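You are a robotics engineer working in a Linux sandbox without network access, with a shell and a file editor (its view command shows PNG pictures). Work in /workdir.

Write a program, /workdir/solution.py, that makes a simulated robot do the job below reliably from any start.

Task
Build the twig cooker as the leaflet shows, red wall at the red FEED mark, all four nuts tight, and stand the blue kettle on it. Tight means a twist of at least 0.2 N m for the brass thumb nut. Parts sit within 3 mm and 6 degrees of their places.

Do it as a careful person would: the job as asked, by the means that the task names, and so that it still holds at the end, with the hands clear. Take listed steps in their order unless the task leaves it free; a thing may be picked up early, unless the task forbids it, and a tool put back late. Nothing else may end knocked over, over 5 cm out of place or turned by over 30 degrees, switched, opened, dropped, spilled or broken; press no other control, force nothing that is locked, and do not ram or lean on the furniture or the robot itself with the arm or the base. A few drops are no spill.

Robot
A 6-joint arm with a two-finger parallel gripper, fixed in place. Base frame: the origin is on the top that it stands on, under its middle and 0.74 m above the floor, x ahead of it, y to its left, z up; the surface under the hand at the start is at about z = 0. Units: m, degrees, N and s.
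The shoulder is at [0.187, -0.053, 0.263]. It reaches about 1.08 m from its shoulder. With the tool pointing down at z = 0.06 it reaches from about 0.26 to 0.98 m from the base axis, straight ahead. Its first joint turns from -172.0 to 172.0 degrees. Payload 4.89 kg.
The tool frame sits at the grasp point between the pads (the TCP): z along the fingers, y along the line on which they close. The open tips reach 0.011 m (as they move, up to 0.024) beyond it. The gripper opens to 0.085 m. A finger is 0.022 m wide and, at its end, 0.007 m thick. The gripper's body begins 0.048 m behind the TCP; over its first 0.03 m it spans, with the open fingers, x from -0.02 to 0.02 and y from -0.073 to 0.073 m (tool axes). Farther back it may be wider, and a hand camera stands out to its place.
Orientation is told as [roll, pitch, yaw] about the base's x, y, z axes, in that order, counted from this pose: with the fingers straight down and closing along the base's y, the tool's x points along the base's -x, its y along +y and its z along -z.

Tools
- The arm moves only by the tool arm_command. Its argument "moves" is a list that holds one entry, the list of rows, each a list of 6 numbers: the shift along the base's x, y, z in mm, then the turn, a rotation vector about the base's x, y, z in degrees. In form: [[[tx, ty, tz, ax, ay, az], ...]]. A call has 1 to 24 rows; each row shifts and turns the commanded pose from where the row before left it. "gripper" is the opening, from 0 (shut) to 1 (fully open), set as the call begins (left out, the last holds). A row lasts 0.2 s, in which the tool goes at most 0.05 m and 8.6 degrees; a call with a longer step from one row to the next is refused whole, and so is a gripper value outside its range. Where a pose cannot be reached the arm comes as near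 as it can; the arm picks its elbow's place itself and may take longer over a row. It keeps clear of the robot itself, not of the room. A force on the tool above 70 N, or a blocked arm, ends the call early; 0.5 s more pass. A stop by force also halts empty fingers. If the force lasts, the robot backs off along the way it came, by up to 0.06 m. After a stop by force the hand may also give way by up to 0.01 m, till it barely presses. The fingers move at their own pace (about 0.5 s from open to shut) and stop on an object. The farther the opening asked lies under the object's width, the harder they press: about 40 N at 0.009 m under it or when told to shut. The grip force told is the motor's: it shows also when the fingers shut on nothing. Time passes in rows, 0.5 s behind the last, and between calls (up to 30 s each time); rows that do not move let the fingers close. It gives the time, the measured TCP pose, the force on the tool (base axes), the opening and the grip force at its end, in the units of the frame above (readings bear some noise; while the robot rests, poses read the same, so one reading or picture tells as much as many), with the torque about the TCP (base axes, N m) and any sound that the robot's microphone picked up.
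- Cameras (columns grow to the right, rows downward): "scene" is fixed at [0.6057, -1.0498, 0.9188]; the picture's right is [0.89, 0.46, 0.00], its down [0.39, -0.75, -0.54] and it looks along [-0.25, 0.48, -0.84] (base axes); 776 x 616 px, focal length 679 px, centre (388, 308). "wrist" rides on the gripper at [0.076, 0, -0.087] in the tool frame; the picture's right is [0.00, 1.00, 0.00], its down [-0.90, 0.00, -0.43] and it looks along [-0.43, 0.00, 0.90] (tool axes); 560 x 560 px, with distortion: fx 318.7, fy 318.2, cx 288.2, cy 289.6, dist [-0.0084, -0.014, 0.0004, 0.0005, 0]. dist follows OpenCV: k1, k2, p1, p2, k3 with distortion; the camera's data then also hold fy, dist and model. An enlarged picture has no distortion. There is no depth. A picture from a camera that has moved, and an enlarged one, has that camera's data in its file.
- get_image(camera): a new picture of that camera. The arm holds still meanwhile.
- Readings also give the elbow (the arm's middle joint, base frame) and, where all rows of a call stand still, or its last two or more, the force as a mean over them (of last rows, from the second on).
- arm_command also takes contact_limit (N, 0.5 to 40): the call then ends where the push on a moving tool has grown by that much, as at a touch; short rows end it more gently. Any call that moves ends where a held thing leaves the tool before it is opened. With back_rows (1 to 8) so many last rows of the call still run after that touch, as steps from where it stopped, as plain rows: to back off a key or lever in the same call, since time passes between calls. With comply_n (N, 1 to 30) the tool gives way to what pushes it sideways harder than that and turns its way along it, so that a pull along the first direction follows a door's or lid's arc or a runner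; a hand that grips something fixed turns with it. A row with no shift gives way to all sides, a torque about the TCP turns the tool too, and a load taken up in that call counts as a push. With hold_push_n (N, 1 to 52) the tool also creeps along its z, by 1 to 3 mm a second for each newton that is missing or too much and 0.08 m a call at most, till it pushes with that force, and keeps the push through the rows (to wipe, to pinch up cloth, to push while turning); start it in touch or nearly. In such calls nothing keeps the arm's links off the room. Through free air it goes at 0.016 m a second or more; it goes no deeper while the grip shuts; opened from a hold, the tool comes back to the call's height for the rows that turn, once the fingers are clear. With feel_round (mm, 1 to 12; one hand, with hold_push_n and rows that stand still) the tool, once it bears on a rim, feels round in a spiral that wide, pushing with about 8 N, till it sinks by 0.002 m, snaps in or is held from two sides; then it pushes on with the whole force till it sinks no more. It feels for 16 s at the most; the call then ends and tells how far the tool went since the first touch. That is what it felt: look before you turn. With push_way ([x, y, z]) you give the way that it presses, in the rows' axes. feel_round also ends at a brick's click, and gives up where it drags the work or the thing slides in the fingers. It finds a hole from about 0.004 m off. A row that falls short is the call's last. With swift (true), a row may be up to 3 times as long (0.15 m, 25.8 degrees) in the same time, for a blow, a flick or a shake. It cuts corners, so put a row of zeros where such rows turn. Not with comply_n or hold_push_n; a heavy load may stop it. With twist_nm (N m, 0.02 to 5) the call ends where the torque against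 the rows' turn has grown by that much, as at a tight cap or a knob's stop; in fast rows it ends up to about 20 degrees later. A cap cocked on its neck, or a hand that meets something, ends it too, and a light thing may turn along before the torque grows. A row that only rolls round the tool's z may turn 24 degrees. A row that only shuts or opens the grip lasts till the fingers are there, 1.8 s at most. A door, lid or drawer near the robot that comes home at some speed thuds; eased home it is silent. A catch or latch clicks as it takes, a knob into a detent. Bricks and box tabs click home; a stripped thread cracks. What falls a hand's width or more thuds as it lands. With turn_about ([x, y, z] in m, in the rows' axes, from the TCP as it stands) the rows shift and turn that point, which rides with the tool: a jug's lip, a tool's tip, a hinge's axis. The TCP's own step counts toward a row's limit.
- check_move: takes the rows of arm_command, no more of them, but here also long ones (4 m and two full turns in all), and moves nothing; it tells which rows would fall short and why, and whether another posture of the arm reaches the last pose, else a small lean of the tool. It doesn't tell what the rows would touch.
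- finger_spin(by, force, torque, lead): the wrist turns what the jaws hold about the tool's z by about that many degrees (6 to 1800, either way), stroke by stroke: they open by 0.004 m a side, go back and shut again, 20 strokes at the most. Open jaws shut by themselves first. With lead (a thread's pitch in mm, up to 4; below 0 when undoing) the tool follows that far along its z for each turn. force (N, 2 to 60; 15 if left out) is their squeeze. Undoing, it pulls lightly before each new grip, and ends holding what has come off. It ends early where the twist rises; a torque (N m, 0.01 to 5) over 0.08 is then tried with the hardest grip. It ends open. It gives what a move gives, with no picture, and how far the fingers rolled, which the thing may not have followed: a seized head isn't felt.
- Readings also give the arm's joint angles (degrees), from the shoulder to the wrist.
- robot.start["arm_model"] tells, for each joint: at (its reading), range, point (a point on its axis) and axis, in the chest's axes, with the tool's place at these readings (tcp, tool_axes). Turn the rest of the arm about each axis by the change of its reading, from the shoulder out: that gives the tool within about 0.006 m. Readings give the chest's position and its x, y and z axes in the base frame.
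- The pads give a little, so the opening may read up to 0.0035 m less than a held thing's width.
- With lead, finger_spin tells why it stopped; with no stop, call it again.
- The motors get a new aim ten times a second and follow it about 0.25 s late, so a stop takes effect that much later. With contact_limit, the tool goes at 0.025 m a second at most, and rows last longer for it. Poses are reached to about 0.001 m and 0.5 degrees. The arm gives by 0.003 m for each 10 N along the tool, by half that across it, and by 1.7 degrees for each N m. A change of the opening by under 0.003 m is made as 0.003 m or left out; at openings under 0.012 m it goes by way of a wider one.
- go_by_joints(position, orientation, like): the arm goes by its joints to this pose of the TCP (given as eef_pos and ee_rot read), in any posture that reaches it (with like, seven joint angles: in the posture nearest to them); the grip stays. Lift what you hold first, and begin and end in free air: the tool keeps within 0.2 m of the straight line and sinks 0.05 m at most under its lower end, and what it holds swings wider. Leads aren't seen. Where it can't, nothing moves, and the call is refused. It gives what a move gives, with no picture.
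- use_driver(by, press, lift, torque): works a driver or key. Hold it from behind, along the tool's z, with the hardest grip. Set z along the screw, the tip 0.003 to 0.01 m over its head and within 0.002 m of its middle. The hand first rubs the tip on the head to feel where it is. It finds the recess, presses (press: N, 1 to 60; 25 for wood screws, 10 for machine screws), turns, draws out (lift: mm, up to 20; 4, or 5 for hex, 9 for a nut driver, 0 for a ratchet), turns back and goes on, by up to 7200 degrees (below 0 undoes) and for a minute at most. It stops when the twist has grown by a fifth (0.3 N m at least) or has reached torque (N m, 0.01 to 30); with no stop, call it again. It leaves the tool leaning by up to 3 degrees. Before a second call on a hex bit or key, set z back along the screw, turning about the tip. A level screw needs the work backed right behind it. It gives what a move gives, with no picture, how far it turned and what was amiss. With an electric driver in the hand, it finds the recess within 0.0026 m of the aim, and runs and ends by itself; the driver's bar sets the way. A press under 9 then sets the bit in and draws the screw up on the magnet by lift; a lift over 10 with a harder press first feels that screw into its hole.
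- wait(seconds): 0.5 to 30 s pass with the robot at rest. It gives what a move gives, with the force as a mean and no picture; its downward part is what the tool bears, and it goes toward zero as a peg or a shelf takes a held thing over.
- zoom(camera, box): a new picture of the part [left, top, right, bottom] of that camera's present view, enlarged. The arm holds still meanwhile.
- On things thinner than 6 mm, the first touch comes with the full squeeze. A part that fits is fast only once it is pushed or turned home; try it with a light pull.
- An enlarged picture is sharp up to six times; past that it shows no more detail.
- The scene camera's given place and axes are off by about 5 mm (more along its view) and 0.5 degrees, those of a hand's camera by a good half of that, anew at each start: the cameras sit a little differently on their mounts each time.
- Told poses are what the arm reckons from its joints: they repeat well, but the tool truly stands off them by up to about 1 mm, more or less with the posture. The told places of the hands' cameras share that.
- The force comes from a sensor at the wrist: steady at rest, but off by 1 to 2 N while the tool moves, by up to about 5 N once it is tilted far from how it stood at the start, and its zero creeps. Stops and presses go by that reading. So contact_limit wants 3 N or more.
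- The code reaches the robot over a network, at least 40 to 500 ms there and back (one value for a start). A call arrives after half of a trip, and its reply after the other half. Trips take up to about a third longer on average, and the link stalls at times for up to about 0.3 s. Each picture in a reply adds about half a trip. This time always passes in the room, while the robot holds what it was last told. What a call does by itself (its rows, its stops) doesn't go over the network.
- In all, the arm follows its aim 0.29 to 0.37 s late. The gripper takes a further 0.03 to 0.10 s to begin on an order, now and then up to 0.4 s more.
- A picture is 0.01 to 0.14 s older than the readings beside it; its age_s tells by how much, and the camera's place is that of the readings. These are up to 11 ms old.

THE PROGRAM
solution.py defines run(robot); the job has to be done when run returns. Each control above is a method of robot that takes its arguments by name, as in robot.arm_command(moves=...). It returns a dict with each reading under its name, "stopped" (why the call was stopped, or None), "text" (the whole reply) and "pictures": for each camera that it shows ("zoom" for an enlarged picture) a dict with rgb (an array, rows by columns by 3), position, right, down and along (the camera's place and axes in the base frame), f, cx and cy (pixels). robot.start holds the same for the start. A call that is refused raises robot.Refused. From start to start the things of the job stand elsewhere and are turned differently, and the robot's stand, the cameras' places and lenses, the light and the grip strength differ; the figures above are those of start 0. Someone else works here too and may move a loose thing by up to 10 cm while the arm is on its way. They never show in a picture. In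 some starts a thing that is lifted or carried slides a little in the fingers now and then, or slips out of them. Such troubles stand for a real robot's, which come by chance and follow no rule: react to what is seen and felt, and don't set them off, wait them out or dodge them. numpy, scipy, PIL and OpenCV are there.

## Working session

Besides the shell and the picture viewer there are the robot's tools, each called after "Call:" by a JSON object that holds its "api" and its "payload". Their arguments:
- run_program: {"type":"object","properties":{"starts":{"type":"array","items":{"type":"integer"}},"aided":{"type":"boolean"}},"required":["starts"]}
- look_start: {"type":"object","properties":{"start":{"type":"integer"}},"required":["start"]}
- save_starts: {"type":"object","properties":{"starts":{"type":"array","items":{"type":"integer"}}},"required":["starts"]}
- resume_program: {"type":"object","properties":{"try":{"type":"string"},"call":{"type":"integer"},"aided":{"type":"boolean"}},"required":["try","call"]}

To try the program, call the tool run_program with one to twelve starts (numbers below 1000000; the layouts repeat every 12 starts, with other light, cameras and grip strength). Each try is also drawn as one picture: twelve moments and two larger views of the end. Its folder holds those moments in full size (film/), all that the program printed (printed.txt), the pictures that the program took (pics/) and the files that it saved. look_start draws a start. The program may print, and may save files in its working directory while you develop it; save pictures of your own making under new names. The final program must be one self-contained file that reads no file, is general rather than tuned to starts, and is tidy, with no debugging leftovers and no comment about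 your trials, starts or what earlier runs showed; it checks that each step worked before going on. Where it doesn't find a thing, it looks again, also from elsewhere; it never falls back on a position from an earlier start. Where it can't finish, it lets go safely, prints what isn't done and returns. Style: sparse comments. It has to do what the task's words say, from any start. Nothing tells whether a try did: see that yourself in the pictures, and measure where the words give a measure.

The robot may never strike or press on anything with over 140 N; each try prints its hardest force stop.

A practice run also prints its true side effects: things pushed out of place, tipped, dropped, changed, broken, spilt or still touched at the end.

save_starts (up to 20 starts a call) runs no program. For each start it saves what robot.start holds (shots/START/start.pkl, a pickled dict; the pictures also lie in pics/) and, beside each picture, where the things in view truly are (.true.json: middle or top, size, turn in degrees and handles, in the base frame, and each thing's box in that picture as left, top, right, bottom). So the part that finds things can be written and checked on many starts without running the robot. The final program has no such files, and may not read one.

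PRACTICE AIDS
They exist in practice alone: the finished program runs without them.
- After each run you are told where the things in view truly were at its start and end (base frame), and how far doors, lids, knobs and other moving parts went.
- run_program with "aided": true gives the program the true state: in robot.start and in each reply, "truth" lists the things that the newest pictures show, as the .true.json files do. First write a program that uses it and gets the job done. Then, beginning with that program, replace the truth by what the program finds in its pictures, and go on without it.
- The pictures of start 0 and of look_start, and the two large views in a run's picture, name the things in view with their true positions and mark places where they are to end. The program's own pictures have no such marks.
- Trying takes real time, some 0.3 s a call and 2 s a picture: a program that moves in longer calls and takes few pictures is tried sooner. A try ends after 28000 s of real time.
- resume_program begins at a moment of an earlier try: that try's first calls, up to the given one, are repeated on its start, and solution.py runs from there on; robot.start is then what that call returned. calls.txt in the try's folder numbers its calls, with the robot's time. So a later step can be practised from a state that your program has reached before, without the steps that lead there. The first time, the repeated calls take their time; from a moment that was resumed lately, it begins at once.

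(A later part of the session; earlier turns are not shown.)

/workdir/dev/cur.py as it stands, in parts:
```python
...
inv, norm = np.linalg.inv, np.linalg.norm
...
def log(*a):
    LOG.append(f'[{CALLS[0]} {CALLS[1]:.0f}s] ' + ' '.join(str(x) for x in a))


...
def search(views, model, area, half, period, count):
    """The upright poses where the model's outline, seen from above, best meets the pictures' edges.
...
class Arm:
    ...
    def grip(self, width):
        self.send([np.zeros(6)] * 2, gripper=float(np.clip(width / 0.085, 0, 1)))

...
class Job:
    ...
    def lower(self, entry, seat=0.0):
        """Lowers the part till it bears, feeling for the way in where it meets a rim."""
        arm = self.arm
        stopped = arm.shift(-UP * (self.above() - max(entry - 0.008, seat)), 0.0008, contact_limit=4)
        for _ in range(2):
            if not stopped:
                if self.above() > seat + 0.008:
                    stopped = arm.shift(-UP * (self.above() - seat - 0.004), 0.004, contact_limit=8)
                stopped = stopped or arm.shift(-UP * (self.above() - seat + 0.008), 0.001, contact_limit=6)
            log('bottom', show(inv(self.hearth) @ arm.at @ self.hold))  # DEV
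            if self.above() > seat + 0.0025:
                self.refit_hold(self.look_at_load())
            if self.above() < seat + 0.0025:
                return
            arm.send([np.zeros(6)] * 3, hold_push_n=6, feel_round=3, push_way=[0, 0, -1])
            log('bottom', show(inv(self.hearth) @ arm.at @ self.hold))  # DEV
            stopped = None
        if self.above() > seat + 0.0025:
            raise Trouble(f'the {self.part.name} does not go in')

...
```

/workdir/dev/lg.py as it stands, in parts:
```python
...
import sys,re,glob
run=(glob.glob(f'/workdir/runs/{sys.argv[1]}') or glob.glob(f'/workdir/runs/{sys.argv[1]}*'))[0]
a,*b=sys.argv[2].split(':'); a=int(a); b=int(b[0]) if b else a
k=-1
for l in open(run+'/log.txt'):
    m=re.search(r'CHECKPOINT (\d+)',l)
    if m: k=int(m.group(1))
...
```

```bash
cd /workdir; cat > dev/st.py <<'E'
"""st.py RUN: statistics"""
import sys,re,glob,numpy as np
for run in sorted(glob.glob(f'/workdir/runs/{sys.argv[1]}*')):
    L=open(run+'/log.txt').read().split('\n'); k=-1; out=[]; grip=[]; feel=[]
    for l in L:
        m=re.search(r'CHECKPOINT (\d+)',l)
        if m: k=int(m.group(1))
        m=re.search(r'grip ([\d.]+) ',l)
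        if m and 'hold vs' in l: grip.append(float(m.group(1)))
        if '] send' in l and 'feel_round' in l: feel.append(k)
        m=re.search(r'fit (\w+)_edges .*\) ([\d.]+) shot (\d+) in hand \((\S+) (\S+) (\S+) \| (\S+) (\S+) (\S+)\)(?: TRUE \[(.*)\] tilt (\d+))?',l)
        if m:
            v=np.array([float(x) for x in m.groups()[3:9]]); t=np.array([float(x) for x in m.group(10).split()]) if m.group(10) else np.zeros(3)
            if np.linalg.norm(v[:3])>2.5 or abs(v[3:]).max()>2 or np.linalg.norm(t)>2.8 or float(m.group(2))<0.65:
                out.append(f'   {k} {m.group(1)[-6:]} s{m.group(3)} {m.group(2)} {v.round(1)} err {t} tilt {m.group(11)}')
    print(run.split('/')[-1],'grip',np.median(grip) if grip else None,'feel',feel); print('\n'.join(re.sub(r' +',' ',o) for o in out))
E
python dev/st.py 012
```

```text
012_start24 grip 37.7 feel [6, 6, 6, 14]
 0 d_post s13 1.0 [0.1 0.6 0.9 0.3 0.1 0.1] err [2.1 2.3 1. ] tilt 0
 0 d_post s15 1.0 [-0.5 -0.6 0. 0. 0.2 0. ] err [1. 2.5 1.2] tilt 0
 0 d_post s16 1.0 [-0.2 0.5 0.3 -0.1 0.1 -0.1] err [1.2 2.9 1. ] tilt 0
 1 d_post s23 1.0 [-0.9 0.7 0.5 -0.2 0.1 -0.2] err [0.5 3. 0.8] tilt 0
 1 d_post s24 0.97 [ 0.3 0.6 -0.3 0. -0. -0.1] err [0.4 2.8 0.2] tilt 0
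 2 d_post s29 1.0 [ 0.3 -0. -0. -0.2 0.2 0. ] err [1.6 2.4 0.6] tilt 0
 3 d_post s37 1.0 [ 0.1 0.5 0.4 0.4 0.2 -0.1] err [2.2 2.1 0.6] tilt 0
 6 d_wall s77 1.0 [-0.2 -0.2 2.1 -0.1 -0. -0. ] err [0.8 2.1 2.6] tilt 0
 6 d_wall s79 0.85 [-0.4 0.2 2.8 0. 0. 0.1] err [1.5 2.3 6. ] tilt 1
 6 d_wall s80 0.84 [-0.3 -0.6 0.4 -0. -0. -0. ] err [0.9 2.8 6.2] tilt 0
 6 d_wall s86 0.86 [ 0.7 0.1 9.2 -0.8 0. 0. ] err [-0.4 -2.6 -2.3] tilt 0
 6 d_wall s88 0.81 [-0.1 0. 0.2 0.3 -0. 0. ] err [ 0. -2.5 -2.8] tilt 1
 6 d_wall s89 0.74 [-0.2 -0. 0.6 -0. -0. -0. ] err [ 0.4 -2.2 -2.1] tilt 0
 6 d_wall s90 0.76 [ 0.1 0. -0.8 0.1 0. 0. ] err [ 0.3 -2.6 -2.7] tilt 0
 6 d_wall s91 0.78 [-0.1 0. -0.4 -0.1 -0. 0. ] err [ 0.6 -2.2 -2.7] tilt 2
 6 d_wall s94 0.7 [-0.1 0.2 -0.4 0.1 -0. 0. ] err [ 0.5 -2.8 -3.4] tilt 1
 6 d_wall s95 0.79 [ 0.5 -0.8 9.8 -0.3 -0. 0.1] err [ 1. 0.5 13.4] tilt 3
 6 d_wall s96 0.82 [ 0.5 0.3 -2.8 -0. 0. -0. ] err [ 0.7 0.3 10.2] tilt 3
 6 d_wall s97 0.8 [ 0.4 0. -2.8 0.2 0. -0. ] err [ 0.8 -0.2 7.9] tilt 3
 9 d_wall s122 1.0 [-0.4 -0.2 1.9 -0. -0. 0. ] err [1.2 1.6 2.3] tilt 0
 9 d_wall s124 0.95 [-0. 0.3 0.4 0. -0. -0. ] err [1.3 2. 2.8] tilt 0
 9 d_wall s125 0.98 [-0.3 -0.2 0.2 -0. -0. 0. ] err [1. 1.9 2.3] tilt 0
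 11 nut s138 1.0 [-0.5 0.7 1.3 -0.2 -0.1 0. ] err [ 81. -105.6 -38.2] tilt 0
 11 nut s140 1.0 [-1.1 -0.2 -0.4 -0. -0. 0. ] err [ 308.4 -29.6 -160.3] tilt 0
 11 nut s141 1.0 [-0.2 -0.6 0.9 -0. 0. 0. ] err [ 308.2 -30.7 -133.7] tilt 0
 12 nut s153 1.0 [-0.4 -0.6 0.7 -0. -0. -0. ] err [ 58.8 -48.2 -39.1] tilt 0
 12 nut s155 1.0 [-0.1 0.4 -0.1 -0.1 -0.3 0. ] err [ 296. -159.8 -160.3] tilt 0
 12 nut s156 1.0 [ 0. 0.1 -0.1 0. -0.1 0. ] err [ 298. -160.2 -134.2] tilt 0
 13 nut s168 1.0 [-0.4 -0.3 1.2 0.4 -0.5 -0. ] err [ 85.5 7.2 -38. ] tilt 0
 13 nut s170 1.0 [-0.3 0.6 -0. -0. -0.1 -0. ] err [ 166.5 -148.8 -158.6] tilt 0
 13 nut s171 1.0 [ 0.2 -0.1 0.2 -0.1 -0.1 -0. ] err [ 167.2 -149.9 -133.2] tilt 0
 14 nut s183 1.0 [-0. -0.6 0.6 0. -0.3 -0. ] err [0.5 2.6 1. ] tilt 0
 14 nut s185 1.0 [-0.6 0.6 1. 0.1 -0.6 -0. ] err [0.8 3.5 2.4] tilt 0
 14 nut s186 1.0 [-0. -0.1 -0.3 -0. 0. 0. ] err [1.1 2.6 2.1] tilt 1
 14 nut s187 1.0 [-0.1 -0. 0.2 0. 0.1 0. ] err [0.5 2.9 1.9] tilt 1
012_start25 grip 34.5 feel [12]
 0 d_post s13 0.94 [ 1.7 -0.5 13.2 -0.5 -0.4 0.2] err [0.6 1.4 0.5] tilt 0
 3 d_post s37 0.98 [-0.6 -0.4 1.3 0. 2.2 -0. ] err [0.6 1.5 0.6] tilt 0
 3 d_post s39 0.96 [ 2.2 0.6 0.8 -0.1 -2.3 -0.2] err [ 1.2 0.4 -0.1] tilt 3
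 7 d_wall s69 0.89 [-0.5 -0.6 6.7 -0.1 -0. 0. ] err [0.9 1.6 6.4] tilt 0
 7 d_wall s71 0.92 [ 0. 0.4 2.1 -0. -0. -0. ] err [-1. 0.4 8.9] tilt 0
 7 d_wall s72 0.98 [ 0.2 -0.1 -0.5 -0.1 -0. 0. ] err [-1.4 0.4 8.4] tilt 1
 8 d_wall s81 0.94 [ 0.3 0.1 3.1 0.2 -0. -0. ] err [ 0.2 0.6 -1.1] tilt 0
 11 nut s102 1.0 [-0.1 -0.7 0.3 -0. 0.1 -0. ] err [ 32.1 -158.8 -39.3] tilt 0
 11 nut s104 1.0 [-1.1 -0.1 0.9 0. -0. -0. ] err [ 278.4 -25.6 -159.7] tilt 0
 11 nut s105 1.0 [-0.3 0.5 -0.5 -0. 0.1 -0. ] err [ 277.9 -26.4 -134.8] tilt 0
 12 nut s117 0.96 [-0.7 -0.7 1.2 0.1 0. -0. ] err [ 21.4 -97.7 -38.5] tilt 0
 12 nut s119 1.0 [-0.5 0.4 -0.4 0. -0. -0. ] err [ 243.3 -151. -159.6] tilt 0
 12 nut s120 1.0 [ 0.2 -0.3 0.3 0.1 -0.1 -0. ] err [ 244.3 -152.5 -134.3] tilt 0
 12 nut s121 1.0 [ 0.1 0.1 -0.1 0.1 -0.1 -0. ] err [ 243.9 -151.8 -124. ] tilt 0
 13 nut s133 1.0 [-0. -0.5 0.6 0.3 -0. -0. ] err [ 4. -47.6 -39.3] tilt 0
 13 nut s135 1.0 [-0.1 0. -0. -0. -0.3 -0. ] err [ 118.3 -117. -160.2] tilt 0
 13 nut s136 1.0 [ 0.1 -0. -0.2 -0.1 -0. -0. ] err [ 118.6 -118.2 -134.5] tilt 0
012_start26 grip None feel []

012_start27 grip 25.6 feel [14]
 6 d_wall s61 0.92 [-1.3 -0.6 7.9 0. 0. 0. ] err [1.2 0.4 7. ] tilt 1
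 6 d_wall s63 0.97 [ 0.2 0. -2.3 -0. -0. 0. ] err [1. 0.4 5.5] tilt 0
 6 d_wall s64 0.97 [-1.4 0.1 8.3 -0. 0. 0.1] err [ 0.8 0. 14.1] tilt 0
 6 d_wall s65 0.89 [ 0. -0.2 0.1 0. 0. 0. ] err [ 0.9 0.2 13.8] tilt 0
 7 d_wall s73 0.96 [-0.3 -0.1 -0.7 0.1 -0. 0.1] err [ 1.4 -0.4 -5.2] tilt 1
 7 d_wall s74 0.96 [-0.5 0.1 4.3 0.5 0. -0. ] err [ 1. -0.2 -0.1] tilt 0
 12 nut s125 1.0 [-1. 0. 0.7 -0.1 -0.1 -0. ] err [-190.1 107.7 76.4] tilt 0
 12 nut s127 1.0 [ 0.1 -1.3 0.5 0. 0.1 0. ] err [-90.3 -93.8 -43.2] tilt 0
 12 nut s128 1.0 [-0.6 0.6 -0.3 -0.1 -0.1 0. ] err [-88.2 -95.1 -19.2] tilt 0
 13 nut s140 1.0 [-0.1 -0.6 1.7 -0. -0. 0. ] err [-261.4 88. 77.1] tilt 0
 13 nut s142 1.0 [-0.2 -0. 0.3 0. -0. 0. ] err [-182.3 -4.1 -42.7] tilt 0
 13 nut s143 1.0 [ 0. -0.1 0.1 0. -0. 0. ] err [-182.5 -4.8 -18.7] tilt 0
 14 nut s155 1.0 [-0.4 -0.8 1.7 0.1 0.1 -0. ] err [-274.9 -111.3 77.4] tilt 0
 14 nut s157 1.0 [-0.4 0.9 -0.1 -0. -0. -0. ] err [-94. 88.8 -44. ] tilt 0
 14 nut s158 1.0 [-0.1 -0.1 0.1 -0. 0. -0. ] err [-93.5 89.3 -18. ] tilt 0
 14 nut s159 1.0 [ 0. -0.4 -0.2 0. 0. -0. ] err [-93.8 89.6 -10. ] tilt 0
012_start28 grip 35.5 feel [11, 12, 13]
 4 an_rim s55 0.92 [ 0.7 0.3 -1.3 -0.6 0.1 0. ] err [-1.8 -1.9 -1.2] tilt 0
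 8 d_wall s88 0.87 [-0.9 -0.2 3.9 0. 0. 0. ] err [-1.5 -1.2 -0.8] tilt 0
 9 d_wall s94 0.98 [-0.1 1.3 -3.5 0. 0. 0.2] err [-1.8 -0.6 -3.2] tilt 0
 9 d_wall s96 0.95 [ 0.1 -0.3 -0.2 -0. 0. -0. ] err [-1.3 -1.6 -3.4] tilt 1
 9 d_wall s97 0.95 [-0.2 0. 0.7 0. -0. 0. ] err [-1.7 -0.6 -3.1] tilt 0
 10 _plate s104 0.86 [ 0.6 -0.1 2.8 -0.6 0. -0.9] err [-1.4 -0.9 -0.3] tilt 1
 11 nut s110 1.0 [ 0.1 1.2 0.6 -0.3 -0. -0. ] err [ -21.9 -260. -39.4] tilt 0
 11 nut s112 1.0 [ 0.5 -0.3 0.6 -0.1 -0. -0. ] err [ 249.3 -77.5 -159.3] tilt 0
 11 nut s113 1.0 [ 0.3 -0.2 -0.4 -0.1 -0. -0. ] err [ 249. -76.9 -134.6] tilt 0
 11 nut s114 1.0 [-0.5 0.2 -0. 0.1 0.1 0. ] err [ 248.9 -75.6 -126.8] tilt 0
 12 nut s126 1.0 [-0.2 1. 0.7 -0.1 -0. 0. ] err [ -17.1 -164. -38.8] tilt 0
 12 nut s128 1.0 [ 0.5 0. -0.5 -0. 0. -0. ] err [ 233.3 -205.3 -160.5] tilt 0
 12 nut s129 1.0 [ 0.3 0.2 0.3 -0. 0. -0. ] err [ 233.7 -206.4 -134.2] tilt 0
 12 nut s130 1.0 [-0. -0.2 -0.2 0. 0. 0. ] err [ 233.7 -205.4 -126.5] tilt 0
 13 nut s142 1.0 [-0.8 1.1 1.1 0. 0.2 0. ] err [-18.3 -95.9 -39. ] tilt 0
 13 nut s144 1.0 [ 0.7 -0.2 -0.2 -0. -0. -0. ] err [ 104.4 -191.2 -160.5] tilt 0
 13 nut s145 1.0 [ 0. -0.1 -0.3 -0. 0. -0. ] err [ 104.2 -190.4 -135.3] tilt 0
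 13 nut s146 1.0 [-0.1 0.2 0.1 -0.1 0. 0. ] err [ 104.3 -189.6 -126.7] tilt 0
 17 kettle s194 0.87 [-1.4 0. 4.1 -0.2 0.7 0.2] err [-1.7 -0.4 0.5] tilt 1
012_start29 grip 35.349999999999994 feel [11, 12]
 6 d_wall s63 1.0 [-0.6 -0.2 3.2 -0. 0. 0. ] err [-0.6 0.2 4.3] tilt 0
 6 d_wall s64 1.0 [ 0.1 -0.1 0.1 0. 0. -0. ] err [-0.3 -0.6 3.9] tilt 0
 7 d_wall s72 0.89 [ 0.5 0. 5.3 -0.1 0. 0. ] err [0. 1.1 6. ] tilt 1
 7 d_wall s73 0.79 [ 0.3 0.1 -2.1 -0.1 0. -0. ] err [0.2 0.1 3.6] tilt 1
 9 d_wall s86 0.92 [-0.1 0.8 4.3 -0. -0. 0.1] err [ 0.1 -0.1 2.9] tilt 0
 9 d_wall s88 0.95 [-0.6 0.3 -0. -0.1 -0. -0.1] err [-0.4 -0.3 2.8] tilt 0
 9 d_wall s89 0.92 [ 0.1 -0.2 0.6 0. -0. -0. ] err [-0.7 -0.9 3.6] tilt 0
 11 nut s102 0.96 [-0.7 0.9 0.4 0. 0.1 0. ] err [ 20.2 43.9 -38.2] tilt 0
 11 nut s104 1.0 [ 0.6 -0.4 -0.1 -0. -0. 0. ] err [ 187.4 -133.1 -159.7] tilt 0
 11 nut s105 1.0 [ 0.4 0.2 -0.2 -0.1 0.1 -0. ] err [ 188.9 -133.5 -134.9] tilt 0
 11 nut s106 1.0 [-0.3 -0.1 0. 0. -0.1 0. ] err [ 187.9 -133.6 -126.3] tilt 0
 13 nut s134 1.0 [ 0. 0.3 1.2 -0.2 -0. 0. ] err [-133.8 293.8 76.2] tilt 0
 13 nut s136 1.0 [-0.2 -0.1 0. 0. 0. 0. ] err [-85.2 99.7 -44.8] tilt 0
 13 nut s137 1.0 [-0. 0.5 -0.1 -0.1 -0.1 0. ] err [-83.9 99. -19.7] tilt 0
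 14 nut s149 1.0 [-0.4 0.6 -0.9 -0.1 -0.3 0. ] err [-154.1 181.2 75. ] tilt 0
 14 nut s151 1.0 [ 0.6 -0.5 0.7 0. 0. 0. ] err [ 16. 183.9 -43.9] tilt 0
 14 nut s152 1.0 [-0.1 -0.2 -0. -0.1 -0.1 -0. ] err [ 15.3 183.8 -19.9] tilt 0
 16 ld_bar s174 1.0 [ 0. 1.2 3.5 -0.1 0. 0. ] err [ 0.2 -0.5 3.1] tilt 180
 16 ld_bar s176 0.94 [ 0.4 -2. -3. 0.1 0. 0.5] err [-0.2 0.7 0.8] tilt 180
012_start30 grip 26.4 feel []

012_start31 grip 39.4 feel [11, 13]
 7 d_wall s77 0.98 [-0.2 0.1 4. -0.1 -0. 0. ] err [-0.4 -0.9 3.8] tilt 0
 7 d_wall s79 0.98 [-0. 0.3 -3.7 0. -0. -0. ] err [-0.1 -1.4 0.7] tilt 0
 11 nut s115 0.96 [-0.7 -0.1 3.5 -0.1 0.1 -0. ] err [ 127.7 -214.2 -35.9] tilt 0
 11 nut s117 1.0 [-0.2 0. -0. 0.1 0.4 0. ] err [ 240.3 -5.2 -159.4] tilt 0
 11 nut s118 1.0 [ 0.4 -0.1 -0.1 0. 0. -0. ] err [ 240.6 -6.2 -134.3] tilt 0
 11 nut s119 1.0 [-0.2 0.1 -0.3 -0. -0.2 0. ] err [ 240.3 -5.1 -124.2] tilt 0
 12 nut s131 1.0 [-0.2 -0.2 1. 0.2 -0.4 -0. ] err [ 76. -211.2 -38.3] tilt 0
 12 nut s133 1.0 [ 0. 0.3 0.4 -0. 0. -0. ] err [ 256.1 -134.5 -158.8] tilt 0
 12 nut s134 1.0 [-0.1 -0.1 -0.6 0.1 -0. -0. ] err [ 255. -134.9 -134.1] tilt 0
 13 nut s146 1.0 [-0.8 0.2 1.2 -0. -0.5 0. ] err [ -2.4 -54.4 -37.7] tilt 0
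 13 nut s148 1.0 [-0.2 -0.3 0.3 0.1 -0.6 0. ] err [ 127.1 -150.1 -157.8] tilt 0
 13 nut s149 1.0 [-0. -0.1 0.2 -0.2 0.2 -0. ] err [ 126.1 -150.2 -134. ] tilt 0
 13 nut s150 1.0 [ 0.2 -0. 0.1 -0. -0.1 0. ] err [ 126. -149.4 -125.4] tilt 0
012_start32 grip 22.3 feel [13]
 7 d_wall s69 0.84 [ 0.3 -0.9 11.6 0. 0. -0.2] err [ 0.6 -0.4 11.1] tilt 0
 7 d_wall s71 0.8 [-0.5 0.4 -4.3 -0.2 -0. 0. ] err [-0.2 0.1 7.1] tilt 0
 7 d_wall s72 0.97 [ 0.3 0.5 -4.7 -0. 0. 0.1] err [0.5 0.1 2.8] tilt 0
 11 nut s102 1.0 [-0.3 -0.6 0.8 0.2 0.1 0. ] err [ 38.5 -208.4 -38.3] tilt 0
 11 nut s104 1.0 [-0.5 -0.2 -0.5 0.1 -0.2 -0. ] err [ 292.3 -64. -160.4] tilt 0
 11 nut s105 1.0 [-0. 0.1 0. 0. 0.1 -0. ] err [ 291.8 -65. -134. ] tilt 0
 12 nut s117 1.0 [-0.1 -0.7 0.8 -0.1 -0.2 -0. ] err [ 11.7 -135.4 -38.1] tilt 0
 12 nut s119 1.0 [-0.5 -0.4 -0.1 -0.1 -0.4 -0. ] err [ 264.1 -190.8 -159.9] tilt 0
 12 nut s120 1.0 [-0.1 -0.2 0.3 0.1 0. 0. ] err [ 263.4 -192.4 -134.1] tilt 0
 13 nut s132 1.0 [-0.3 -0.8 0.9 0. -0.2 -0. ] err [ 56.6 -51.2 -38.2] tilt 0
 13 nut s134 1.0 [-0.7 0.1 0.1 0.1 -0.1 -0. ] err [ 136.9 -163.5 -160. ] tilt 0
 13 nut s135 1.0 [-0.2 -0.1 -0.1 -0.1 -0. -0. ] err [ 136.5 -163.9 -133.5] tilt 0
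 13 nut s136 1.0 [ 0.1 0. 0.2 -0.1 -0. -0. ] err [ 136.7 -163.1 -125.2] tilt 0
012_start33 grip 27.6 feel [13]
 0 d_post s13 0.6 [-3.1 1. -0.6 0.1 1.8 0.1] err [ -0.2 2.5 -41.5] tilt 0
 0 d_post s18 0.91 [-0.2 0.1 11.4 0. 0.4 -0.2] err [-0.2 0.8 0.4] tilt 0
 2 d_post s34 1.0 [ 0.3 -0.2 3.2 -0. -0.1 0.2] err [0.3 1.3 0.7] tilt 1
 9 d_wall s96 0.95 [ 0.2 -0.5 3.5 0.2 -0. 0.1] err [-0.1 0.9 -0.3] tilt 0
 11 nut s110 1.0 [ 0.8 -0.4 1.4 -0.1 -0.3 -0. ] err [ 23.6 -217.1 -38.6] tilt 0
 11 nut s112 1.0 [ 0.1 0.5 -0.3 0. -0. 0. ] err [ 238.1 -21.1 -160.1] tilt 0
 11 nut s113 1.0 [ 0. -0.3 -0. -0. 0.1 0. ] err [ 239.2 -21.6 -134.5] tilt 0
 12 nut s125 1.0 [-0.4 -0.4 0.7 0.3 0.1 0. ] err [ 5.2 -136.1 -39.3] tilt 0
 12 nut s127 1.0 [-0.1 0.3 0.2 -0. -0. -0. ] err [ 270.2 -147. -160.3] tilt 0
 12 nut s128 1.0 [ 0.4 -0.1 -0.1 0.1 -0. -0. ] err [ 270.2 -148.2 -134.4] tilt 0
 13 nut s140 1.0 [-0.2 -0.5 0.8 0. -0.4 0. ] err [ 7.7 -75.3 -38.7] tilt 0
 13 nut s142 1.0 [-0.5 0.6 0.2 -0.1 -0.5 0. ] err [ 143.7 -179.4 -159.8] tilt 0
 13 nut s143 1.0 [ 0.3 -0.4 -0. 0. 0.1 0. ] err [ 143.4 -180. -134.1] tilt 0
 13 nut s144 1.0 [ 0.2 0.2 -0. -0. -0.2 0. ] err [ 142.9 -178.6 -125.9] tilt 0
 14 nut s159 1.0 [-0.6 0. 4.4 0. -0. -0. ] err [-0.1 2.5 1.6] tilt 0
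 16 ld_bar s184 0.88 [ 1. 1.5 4.6 -0.1 0. -0.4] err [0.1 1.1 4.4] tilt 180
 16 ld_bar s185 0.86 [-0. -0.3 -0.8 0.2 0. -0.2] err [-0.6 0.6 4.4] tilt 180
012_start34 grip 37.650000000000006 feel [12, 13]
 11 nut s101 1.0 [-0.3 -0.4 0.6 0.2 0.1 -0. ] err [ 3.1 -198. -38.1] tilt 0
 11 nut s103 1.0 [-0.5 -0.2 0.8 0.1 -0.3 -0. ] err [ 249.5 -10.4 -158. ] tilt 0
 11 nut s104 1.0 [-0.1 0.3 0.1 0. -0.3 -0. ] err [ 248.8 -11.3 -134.5] tilt 0
 12 nut s123 1.0 [-1. -0.6 0.9 0.2 -0.5 -0. ] err [ 9.6 -99.7 -38. ] tilt 0
 12 nut s125 1.0 [ 0.2 0.2 0.5 -0. -0.2 -0. ] err [ 238. -140.2 -158.4] tilt 0
 12 nut s126 1.0 [-0.2 -0.1 0.1 0.1 -0.1 0. ] err [ 237.6 -141.5 -133.8] tilt 0
 12 nut s127 1.0 [-0.4 0.3 0.3 -0. -0.1 -0. ] err [ 237.6 -140.2 -124.5] tilt 0
 13 nut s139 1.0 [-0.4 -0.3 0.7 -0. 0. -0. ] err [-26.5 -52.1 -38.8] tilt 0
 13 nut s141 1.0 [-0.3 -0.4 0.1 0. -0.1 -0. ] err [ 108.2 -129.5 -159.4] tilt 0
 13 nut s142 1.0 [ 0.1 0.3 0. 0. -0.1 -0. ] err [ 107.5 -129.9 -133.5] tilt 0
 13 nut s143 1.0 [-0.2 -0.3 0.2 0.1 -0. 0. ] err [ 107.8 -129.1 -125. ] tilt 0
 16 ld_bar s180 0.86 [ 0.2 -1.1 9.2 0. 0. 0.2] err [ 0.9 -0.1 10.1] tilt 180
 16 ld_bar s182 0.85 [ 1. 0.9 7.2 0. 0. -0. ] err [ 1.4 -0.2 17. ] tilt 180
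 16 ld_bar s183 0.92 [ 0.6 -0.6 19.1 -0.1 0. -0.1] err [ 0.5 1. -9. ] tilt 0
 16 ld_bar s184 0.79 [ 0.3 0.1 -0.2 -0. 0. 0.3] err [ 0.3 0.4 -28.1] tilt 0
 17 kettle s191 0.75 [-0.6 -1. 0.5 -4.1 -0. 0. ] err [-0.2 0.3 0.4] tilt 4
012_start35 grip 38.650000000000006 feel []
 8 d_wall s86 0.93 [-0.3 0.5 2.1 -0.1 -0. -0. ] err [-0. 0.2 3.7] tilt 0
 8 d_wall s87 0.93 [-0.1 -0.1 0.7 0. -0. -0. ] err [ 0.4 -0.5 4.2] tilt 0
 11 nut s108 1.0 [-0.1 0.7 0.1 -0.2 0. 0. ] err [ -14.1 -196.7 -39.9] tilt 0
 11 nut s110 1.0 [-0.1 -0. 0.2 -0. 0. 0. ] err [ 228.7 -13.7 -159.3] tilt 0
 11 nut s111 1.0 [ 0.2 -0.3 0.2 0. -0. 0. ] err [ 229.4 -14.2 -134.9] tilt 0
 12 nut s123 1.0 [-0.3 0.5 0.5 -0.2 -0.2 0. ] err [ 28.2 -134.4 -39.2] tilt 0
 12 nut s125 1.0 [-0.2 0.3 0. -0. -0. 0. ] err [ 284. -131.1 -159.4] tilt 0
 12 nut s126 1.0 [ 0.1 0.1 -0.3 0. -0. 0. ] err [ 285. -132.1 -135.3] tilt 0
 13 nut s138 1.0 [-0.5 0.6 0.5 -0.1 0. 0. ] err [-11.1 -75.9 -39.6] tilt 0
 13 nut s140 1.0 [ 0.9 -0.1 0.6 -0. -0.1 0. ] err [ 167.4 -187.9 -159.1] tilt 0
 13 nut s141 1.0 [-0.3 -0. -0.3 -0. -0. 0. ] err [ 166.9 -187.9 -134.8] tilt 0
```

```bash
cd /workdir && wc -l src/*.py mk.py dev/main.py && cat mk.py dev/main.py src/dev.py && cat src/d_arm.py
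```

```text
  101 src/a_geo.py
  169 src/b_models.py
   51 src/c_search.py
  102 src/c_vision.py
  146 src/d_arm.py
   73 src/dev.py
   59 src/e_parts.py
  321 src/e_z_job.py
   10 mk.py
   24 dev/main.py
 1056 total
"""mk.py LAST [RUN K]: development build"""
import sys,glob,pickle,base64
src=''.join(open(f).read() for f in ['src/a_geo.py','src/dev.py','src/b_models.py','src/c_vision.py','src/c_search.py','src/d_arm.py']+sorted(glob.glob('src/e_*.py')))
open('dev/cur.py','w').write(src)
if len(sys.argv)>1:
    res=None
    if len(sys.argv)>2:
        run=glob.glob(f'runs/{sys.argv[2]}*')[0]; k=int(sys.argv[3]); b=pickle.load(open(run+'/states.pkl','rb'))[k]
        res=(k,base64.b64encode(b).decode()); print(run,'call',pickle.loads(b)['call'])
    open('solution.py','w').write(src+f'RESUME, LAST = {res!r}, {sys.argv[1]}\n'+open('dev/main.py').read())
def run(robot):
    import traceback
    robot = Counted(robot)
    try:
        job = Job(robot)
        first = 0
        if RESUME:
            first, s = RESUME[0], pickle.loads(base64.b64decode(RESUME[1]))
            by = {p.name: p for p in PARTS}
            CALLS[0], job.arm.mount, job.hearth = s['call'], s['mount'], s['hearth']
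            job.rack = s.get('rack')
            job.loose, job.built = ([(by[n], T) for n, T in s[k]] for k in ('loose', 'built'))
        else:
            job.find_hearth()
            job.survey(PARTS[:-1])
        for k in range(first, LAST):
            checkpoint(job, k)
            job.step(STEPS[k])
        checkpoint(job, LAST)
    except Exception:
        log(traceback.format_exc())
        print(traceback.format_exc()[-120:])
    finally:
        dump()
import pickle, os, base64
np.set_printoptions(precision=4, suppress=True, linewidth=200, legacy='1.25')
SHOTS = []
CALLS = [0, 0.0]
LOG = []


def log(*a):
    LOG.append(f'[{CALLS[0]} {CALLS[1]:.0f}s] ' + ' '.join(str(x) for x in a))


def show(T):
    return f'({T[0,3]*1000:.2f} {T[1,3]*1000:.2f} {T[2,3]*1000:.2f} | ' + ' '.join(f'{v:.2f}' for v in Rotation.from_matrix(T[:3, :3]).as_euler('xyz', degrees=True)) + ')'


def keep(picture, arm):
    d = {k: v for k, v in picture.items() if k != 'rgb'}
    SHOTS.append(dict(picture=d, mount=arm.mount, tool=arm.at, width=arm.width, call=CALLS[0], fits=[], jpg=cv2.imencode('.jpg', picture['rgb'], [cv2.IMWRITE_JPEG_QUALITY, 96, cv2.IMWRITE_JPEG_SAMPLING_FACTOR, 0x111111])[1]))


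TRUTH = []
HALF = dict(post=0.05, pan=0.012, grate=0.0135, wall=0.0495, plate=0.0093, nut=0.009, bar=0.012, kettle=0.06)


def tag(name, T, share=None, note=''):
    for key, half in HALF.items():
        things = [t for t in TRUTH if key in t['name'] and key in name]
        if things:
            c = apply(T, (0.0105 * (key == 'kettle'), 0, half))
            t = min(things, key=lambda t: norm(t['centre'] - c))
            note += f" TRUE {((t['centre'] - c) * 1000).round(1)} tilt {t['tilt']}"
    log('fit', name, show(T), share if share is None else round(share, 2), 'shot', len(SHOTS) - 1, note)
    if SHOTS:
        SHOTS[-1]['fits'].append((name, T, share))


class Counted:
    def __init__(self, robot):
        self._r = robot
        self.start, self.Refused = robot.start, robot.Refused

    def __getattr__(self, name):
        def call(**k):
            CALLS[0] += 1
            r = getattr(self._r, name)(**k)
            CALLS[1] = r.get('time_s', CALLS[1])
            if r.get('truth') is not None and r.get('pictures'):
                t = r['truth']
                if not TRUTH: log('truth format', str(t)[:300])
                if isinstance(t, dict): t = t.get('things') or [x for v in t.values() for x in (v['things'] if isinstance(v, dict) else v)]
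                TRUTH[:] = [x for x in t if 'centre' in x and 'tilt' in x]
            extra = [l for l in r['text'].split('\n') if l.split(':')[0] not in KNOWN]
            if extra and name not in ('zoom', 'get_image', 'check_move'):
                log('   >>', name, ' | '.join(extra)[:600])
            return r
        return call


KNOWN = {'time_s', 'eef_pos', 'ee_rot', 'wrist_force', 'torque', 'grip_width', 'gripper_force', 'joint angles', 'elbow', 'chest position', 'chest axes', "joints allow a turn about the tool's z of"}
STATES = {}


def checkpoint(job, k):
    log('CHECKPOINT', k)
    STATES[k] = pickle.dumps(dict(call=CALLS[0], mount=job.arm.mount, hearth=job.hearth, rack=job.rack, loose=[(p.name, T) for p, T in job.loose], built=[(p.name, T) for p, T in job.built]))


def dump():
    pickle.dump(SHOTS, open('shots.pkl', 'wb'))
    pickle.dump(STATES, open('states.pkl', 'wb'))
    open('log.txt', 'w').write('\n'.join(LOG) + '\n')


def posture(T):
    """First joint, distance from shoulder to wrist, and last joint for a tool pose."""
    wrist = T[:3, 3] - 0.242 * T[:3, 2] - (0.06, 0, 0.263)
    first = np.arctan2(wrist[1], wrist[0]) - np.arcsin(min(1, 0.134 / norm(wrist[:2])))
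    side = np.array([-np.sin(first), np.cos(first), 0])
    out = np.cross(T[:3, 2], side)
    out /= norm(out)
    last = np.arctan2(T[:3, 1] @ out, -T[:3, 0] @ out)
    return np.degrees(first), norm(wrist - 0.1 * out - 0.134 * side), np.degrees(last)


def in_reach(T):
    _, stretch, last = posture(T)
    wrist = T[:3, 3] - 0.242 * T[:3, 2]
    return 0.17 < stretch < 0.808 and abs(last) < 160 and norm(wrist[:2] - (0.06, 0)) > 0.255


def to_polar(T):
    """Distance, bearing and height of the tool, its yaw counted the way that the last joint turns, and its lean."""
    axis = np.cross(-UP, T[:3, 2])
    lean = axis / (norm(axis) + 1e-12) * np.arccos(np.clip(-T[2, 2], -1, 1))
    yaw = yaw_of(inv(nudge(np.r_[0, 0, 0, lean])) @ T)
    first, _, last = posture(T)
    yaw += 360 * round((first - last - yaw) / 360)
    return np.r_[norm(T[:2, 3]), np.arctan2(T[1, 3], T[0, 3]), T[2, 3], yaw, apply(pose(yaw=-yaw), lean)]


def from_polar(c):
    return pose(c[0] * np.cos(c[1]), c[0] * np.sin(c[1]), c[2], c[3]) @ nudge(np.r_[0, 0, 0, c[4:]]) @ DOWN


class Arm:
    def __init__(self, robot):
        self.robot, self.mount = robot, np.eye(4)
        self.note(robot.start)

    def note(self, reply):
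        roll, pitch, yaw = reply['ee_rot']
        self.at = pose(*reply['eef_pos'], yaw, pitch, roll) @ DOWN
        self.force, self.width = np.array(reply['wrist_force']), reply['grip_width']
        self.reply = reply
        return reply.get('stopped')

    def send(self, rows, **options):
        for i in range(0, len(rows), 24):
            stopped = self.note(self.robot.arm_command(moves=[np.array(rows[i:i + 24], float).tolist()], **options))
            log('send', len(rows[i:i + 24]), options, self.at[:3, 3], 'F', self.force, 'M', self.reply['torque'], 'w', self.width, 'stop', stopped)  # DEV
            if stopped:
                return stopped
        return None

    def rows_to(self, T, pace):
        a, b = to_polar(self.at), to_polar(T)
        d = b - a
        way, turn = norm([d[0], d[1] * max(a[0], b[0]), d[2]]), abs(d[3]) + np.degrees(norm(d[4:]))
        n = int(max(way / pace, turn / 7.5)) + 1
        steps = np.r_[0.5, np.ones(n), 0.5] if n > 2 else np.ones(n)
        path = [self.at] + [from_polar(a + d * t) for t in np.cumsum(steps) / steps.sum()]
        return [np.r_[(B - A)[:3, 3] * 1000, turn_between(A, B)] for A, B in zip(path, path[1:])]

    def can_go(self, T):
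        rows = np.array(self.rows_to(T, 0.04))
        rows = [part.sum(0).tolist() for part in np.array_split(rows, min(len(rows), 24))]
        return 'fall short' not in self.robot.check_move(moves=[rows])['text']

    def go(self, T, pace=0.035, **options):
        for _ in range(4):
            stopped = self.send(self.rows_to(T, pace), **options)
            if stopped:
                break
            if norm(self.at[:3, 3] - T[:3, 3]) < 0.005 and norm(turn_between(self.at, T)) < 2:
                return
        raise Trouble(f'the arm did not get to {T[:3, 3].round(3)}: {stopped}')

    def travel(self, T, height, **options):
        """Up to height, across and down."""
        start, end = (moved(A, UP * max(0, height - A[2, 3])) for A in (self.at, T))
        if start[2, 3] > self.at[2, 3] + 0.003:
            self.go(start)
        self.go(end, **options)
        if end[2, 3] > T[2, 3] + 0.001:
            self.go(T)

    def shift(self, way, step, **options):
        n = int(np.ceil(norm(way) / step - 1e-6)) or 1
        return self.send([np.r_[np.array(way) * 1000 / n, 0, 0, 0]] * n, **options)

    def move(self, way, step):
        stopped = self.shift(way, step)
        if stopped:
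            raise Trouble(stopped)

    def roll(self, angle, first=(0, 0, 0), sink=0.0, pace=23.5, **options):
        """Shifts by first while the fingers move, then turns about the tool's axis."""
        n = int(abs(angle) / pace) + 1
        rows = [np.r_[np.array(first) * 1000, 0, 0, 0]] * bool(np.any(first)) + [np.zeros(6)]
        return self.send(rows + [np.r_[0, 0, -sink * 1000 / n, self.at[:3, 2] * angle / n]] * n, **options)

    def line_up(self, T, point, within):
        """Brings a point that rides with the tool to its place, from above, so that the joints' play is taken up."""
        for tries in range(8):
            off, turn = apply(T, point) - apply(self.at, point), turn_between(self.at, T)
            if tries and norm(off[:2]) < within and norm(turn) < 0.35 and abs(off[2]) < 0.002:
                break
            turn *= norm(turn) > 0.2
            off -= np.cross(np.radians(turn), self.at[:3, :3] @ point)
            gain = 1 if tries < 2 else 0.7
            first = np.r_[off * gain * 1000 + UP * 6, turn * gain]
            n = int(max(norm(first[:3]) / 30, norm(first[3:]) / 6)) + 1
            stopped = self.send([first / n] * n + [(0, 0, -2, 0, 0, 0)] * 3)
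            if stopped:
                raise Trouble(stopped)
        log('lined up', tries, off * 1000, turn)  # DEV

    def grip(self, width):
        self.send([np.zeros(6)] * 2, gripper=float(np.clip(width / 0.085, 0, 1)))

    def look(self, points=None):
        """A picture from the hand, enlarged round the points."""
        box = [0, 0, 560, 560]
        if points is not None:
            q = apply(inv(self.at @ CAMERA), points)
            uv = np.clip(q[:, :2] / np.maximum(q[:, 2:], 0.01) * 319 + 289, 0, 560)
            half = np.clip(np.ptp(uv, axis=0).max() / 2 + 14, 60, 280)
            middle = np.clip((uv.min(0) + uv.max(0)) / 2, half, 560 - half)
            box = [int(v) for v in np.r_[middle - half, middle + half]]
        if box[2] - box[0] > 500:
            picture = self.robot.get_image(camera='wrist')['pictures']['wrist']
        else:
            picture = self.robot.zoom(camera='wrist', box=box)['pictures']['zoom']
        keep(picture, self)  # DEV
        return View(picture, self.mount).past(self.at, hand_boxes(self.width)[:-2])

    def sight(self, point, distance, last=None, tip=0):
        """The handiest tool pose from which the camera sees the point from that far, the last joint near last."""
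        last = posture(self.at)[2] if last is None else last
        bearing, options = np.degrees(np.arctan2(point[1], point[0] - 0.06)), []
        for lean in (0, 15, -15, 30, -30, 45):
            for turn in range(-150, 151, 15):
                T = pose(*point, bearing, -lean) @ pose(yaw=-15 - turn, pitch=-tip) @ DOWN
                T = T @ pose(pitch=-14) @ pose(z=-distance) @ pose(pitch=14) @ pose(*-CAMERA[:3, 3])
                if in_reach(T):
                    options.append((abs(lean) / 15 + abs(posture(T)[2] - last) / 50, T))
        return min(options, key=lambda option: option[0])[1] if options else None
```

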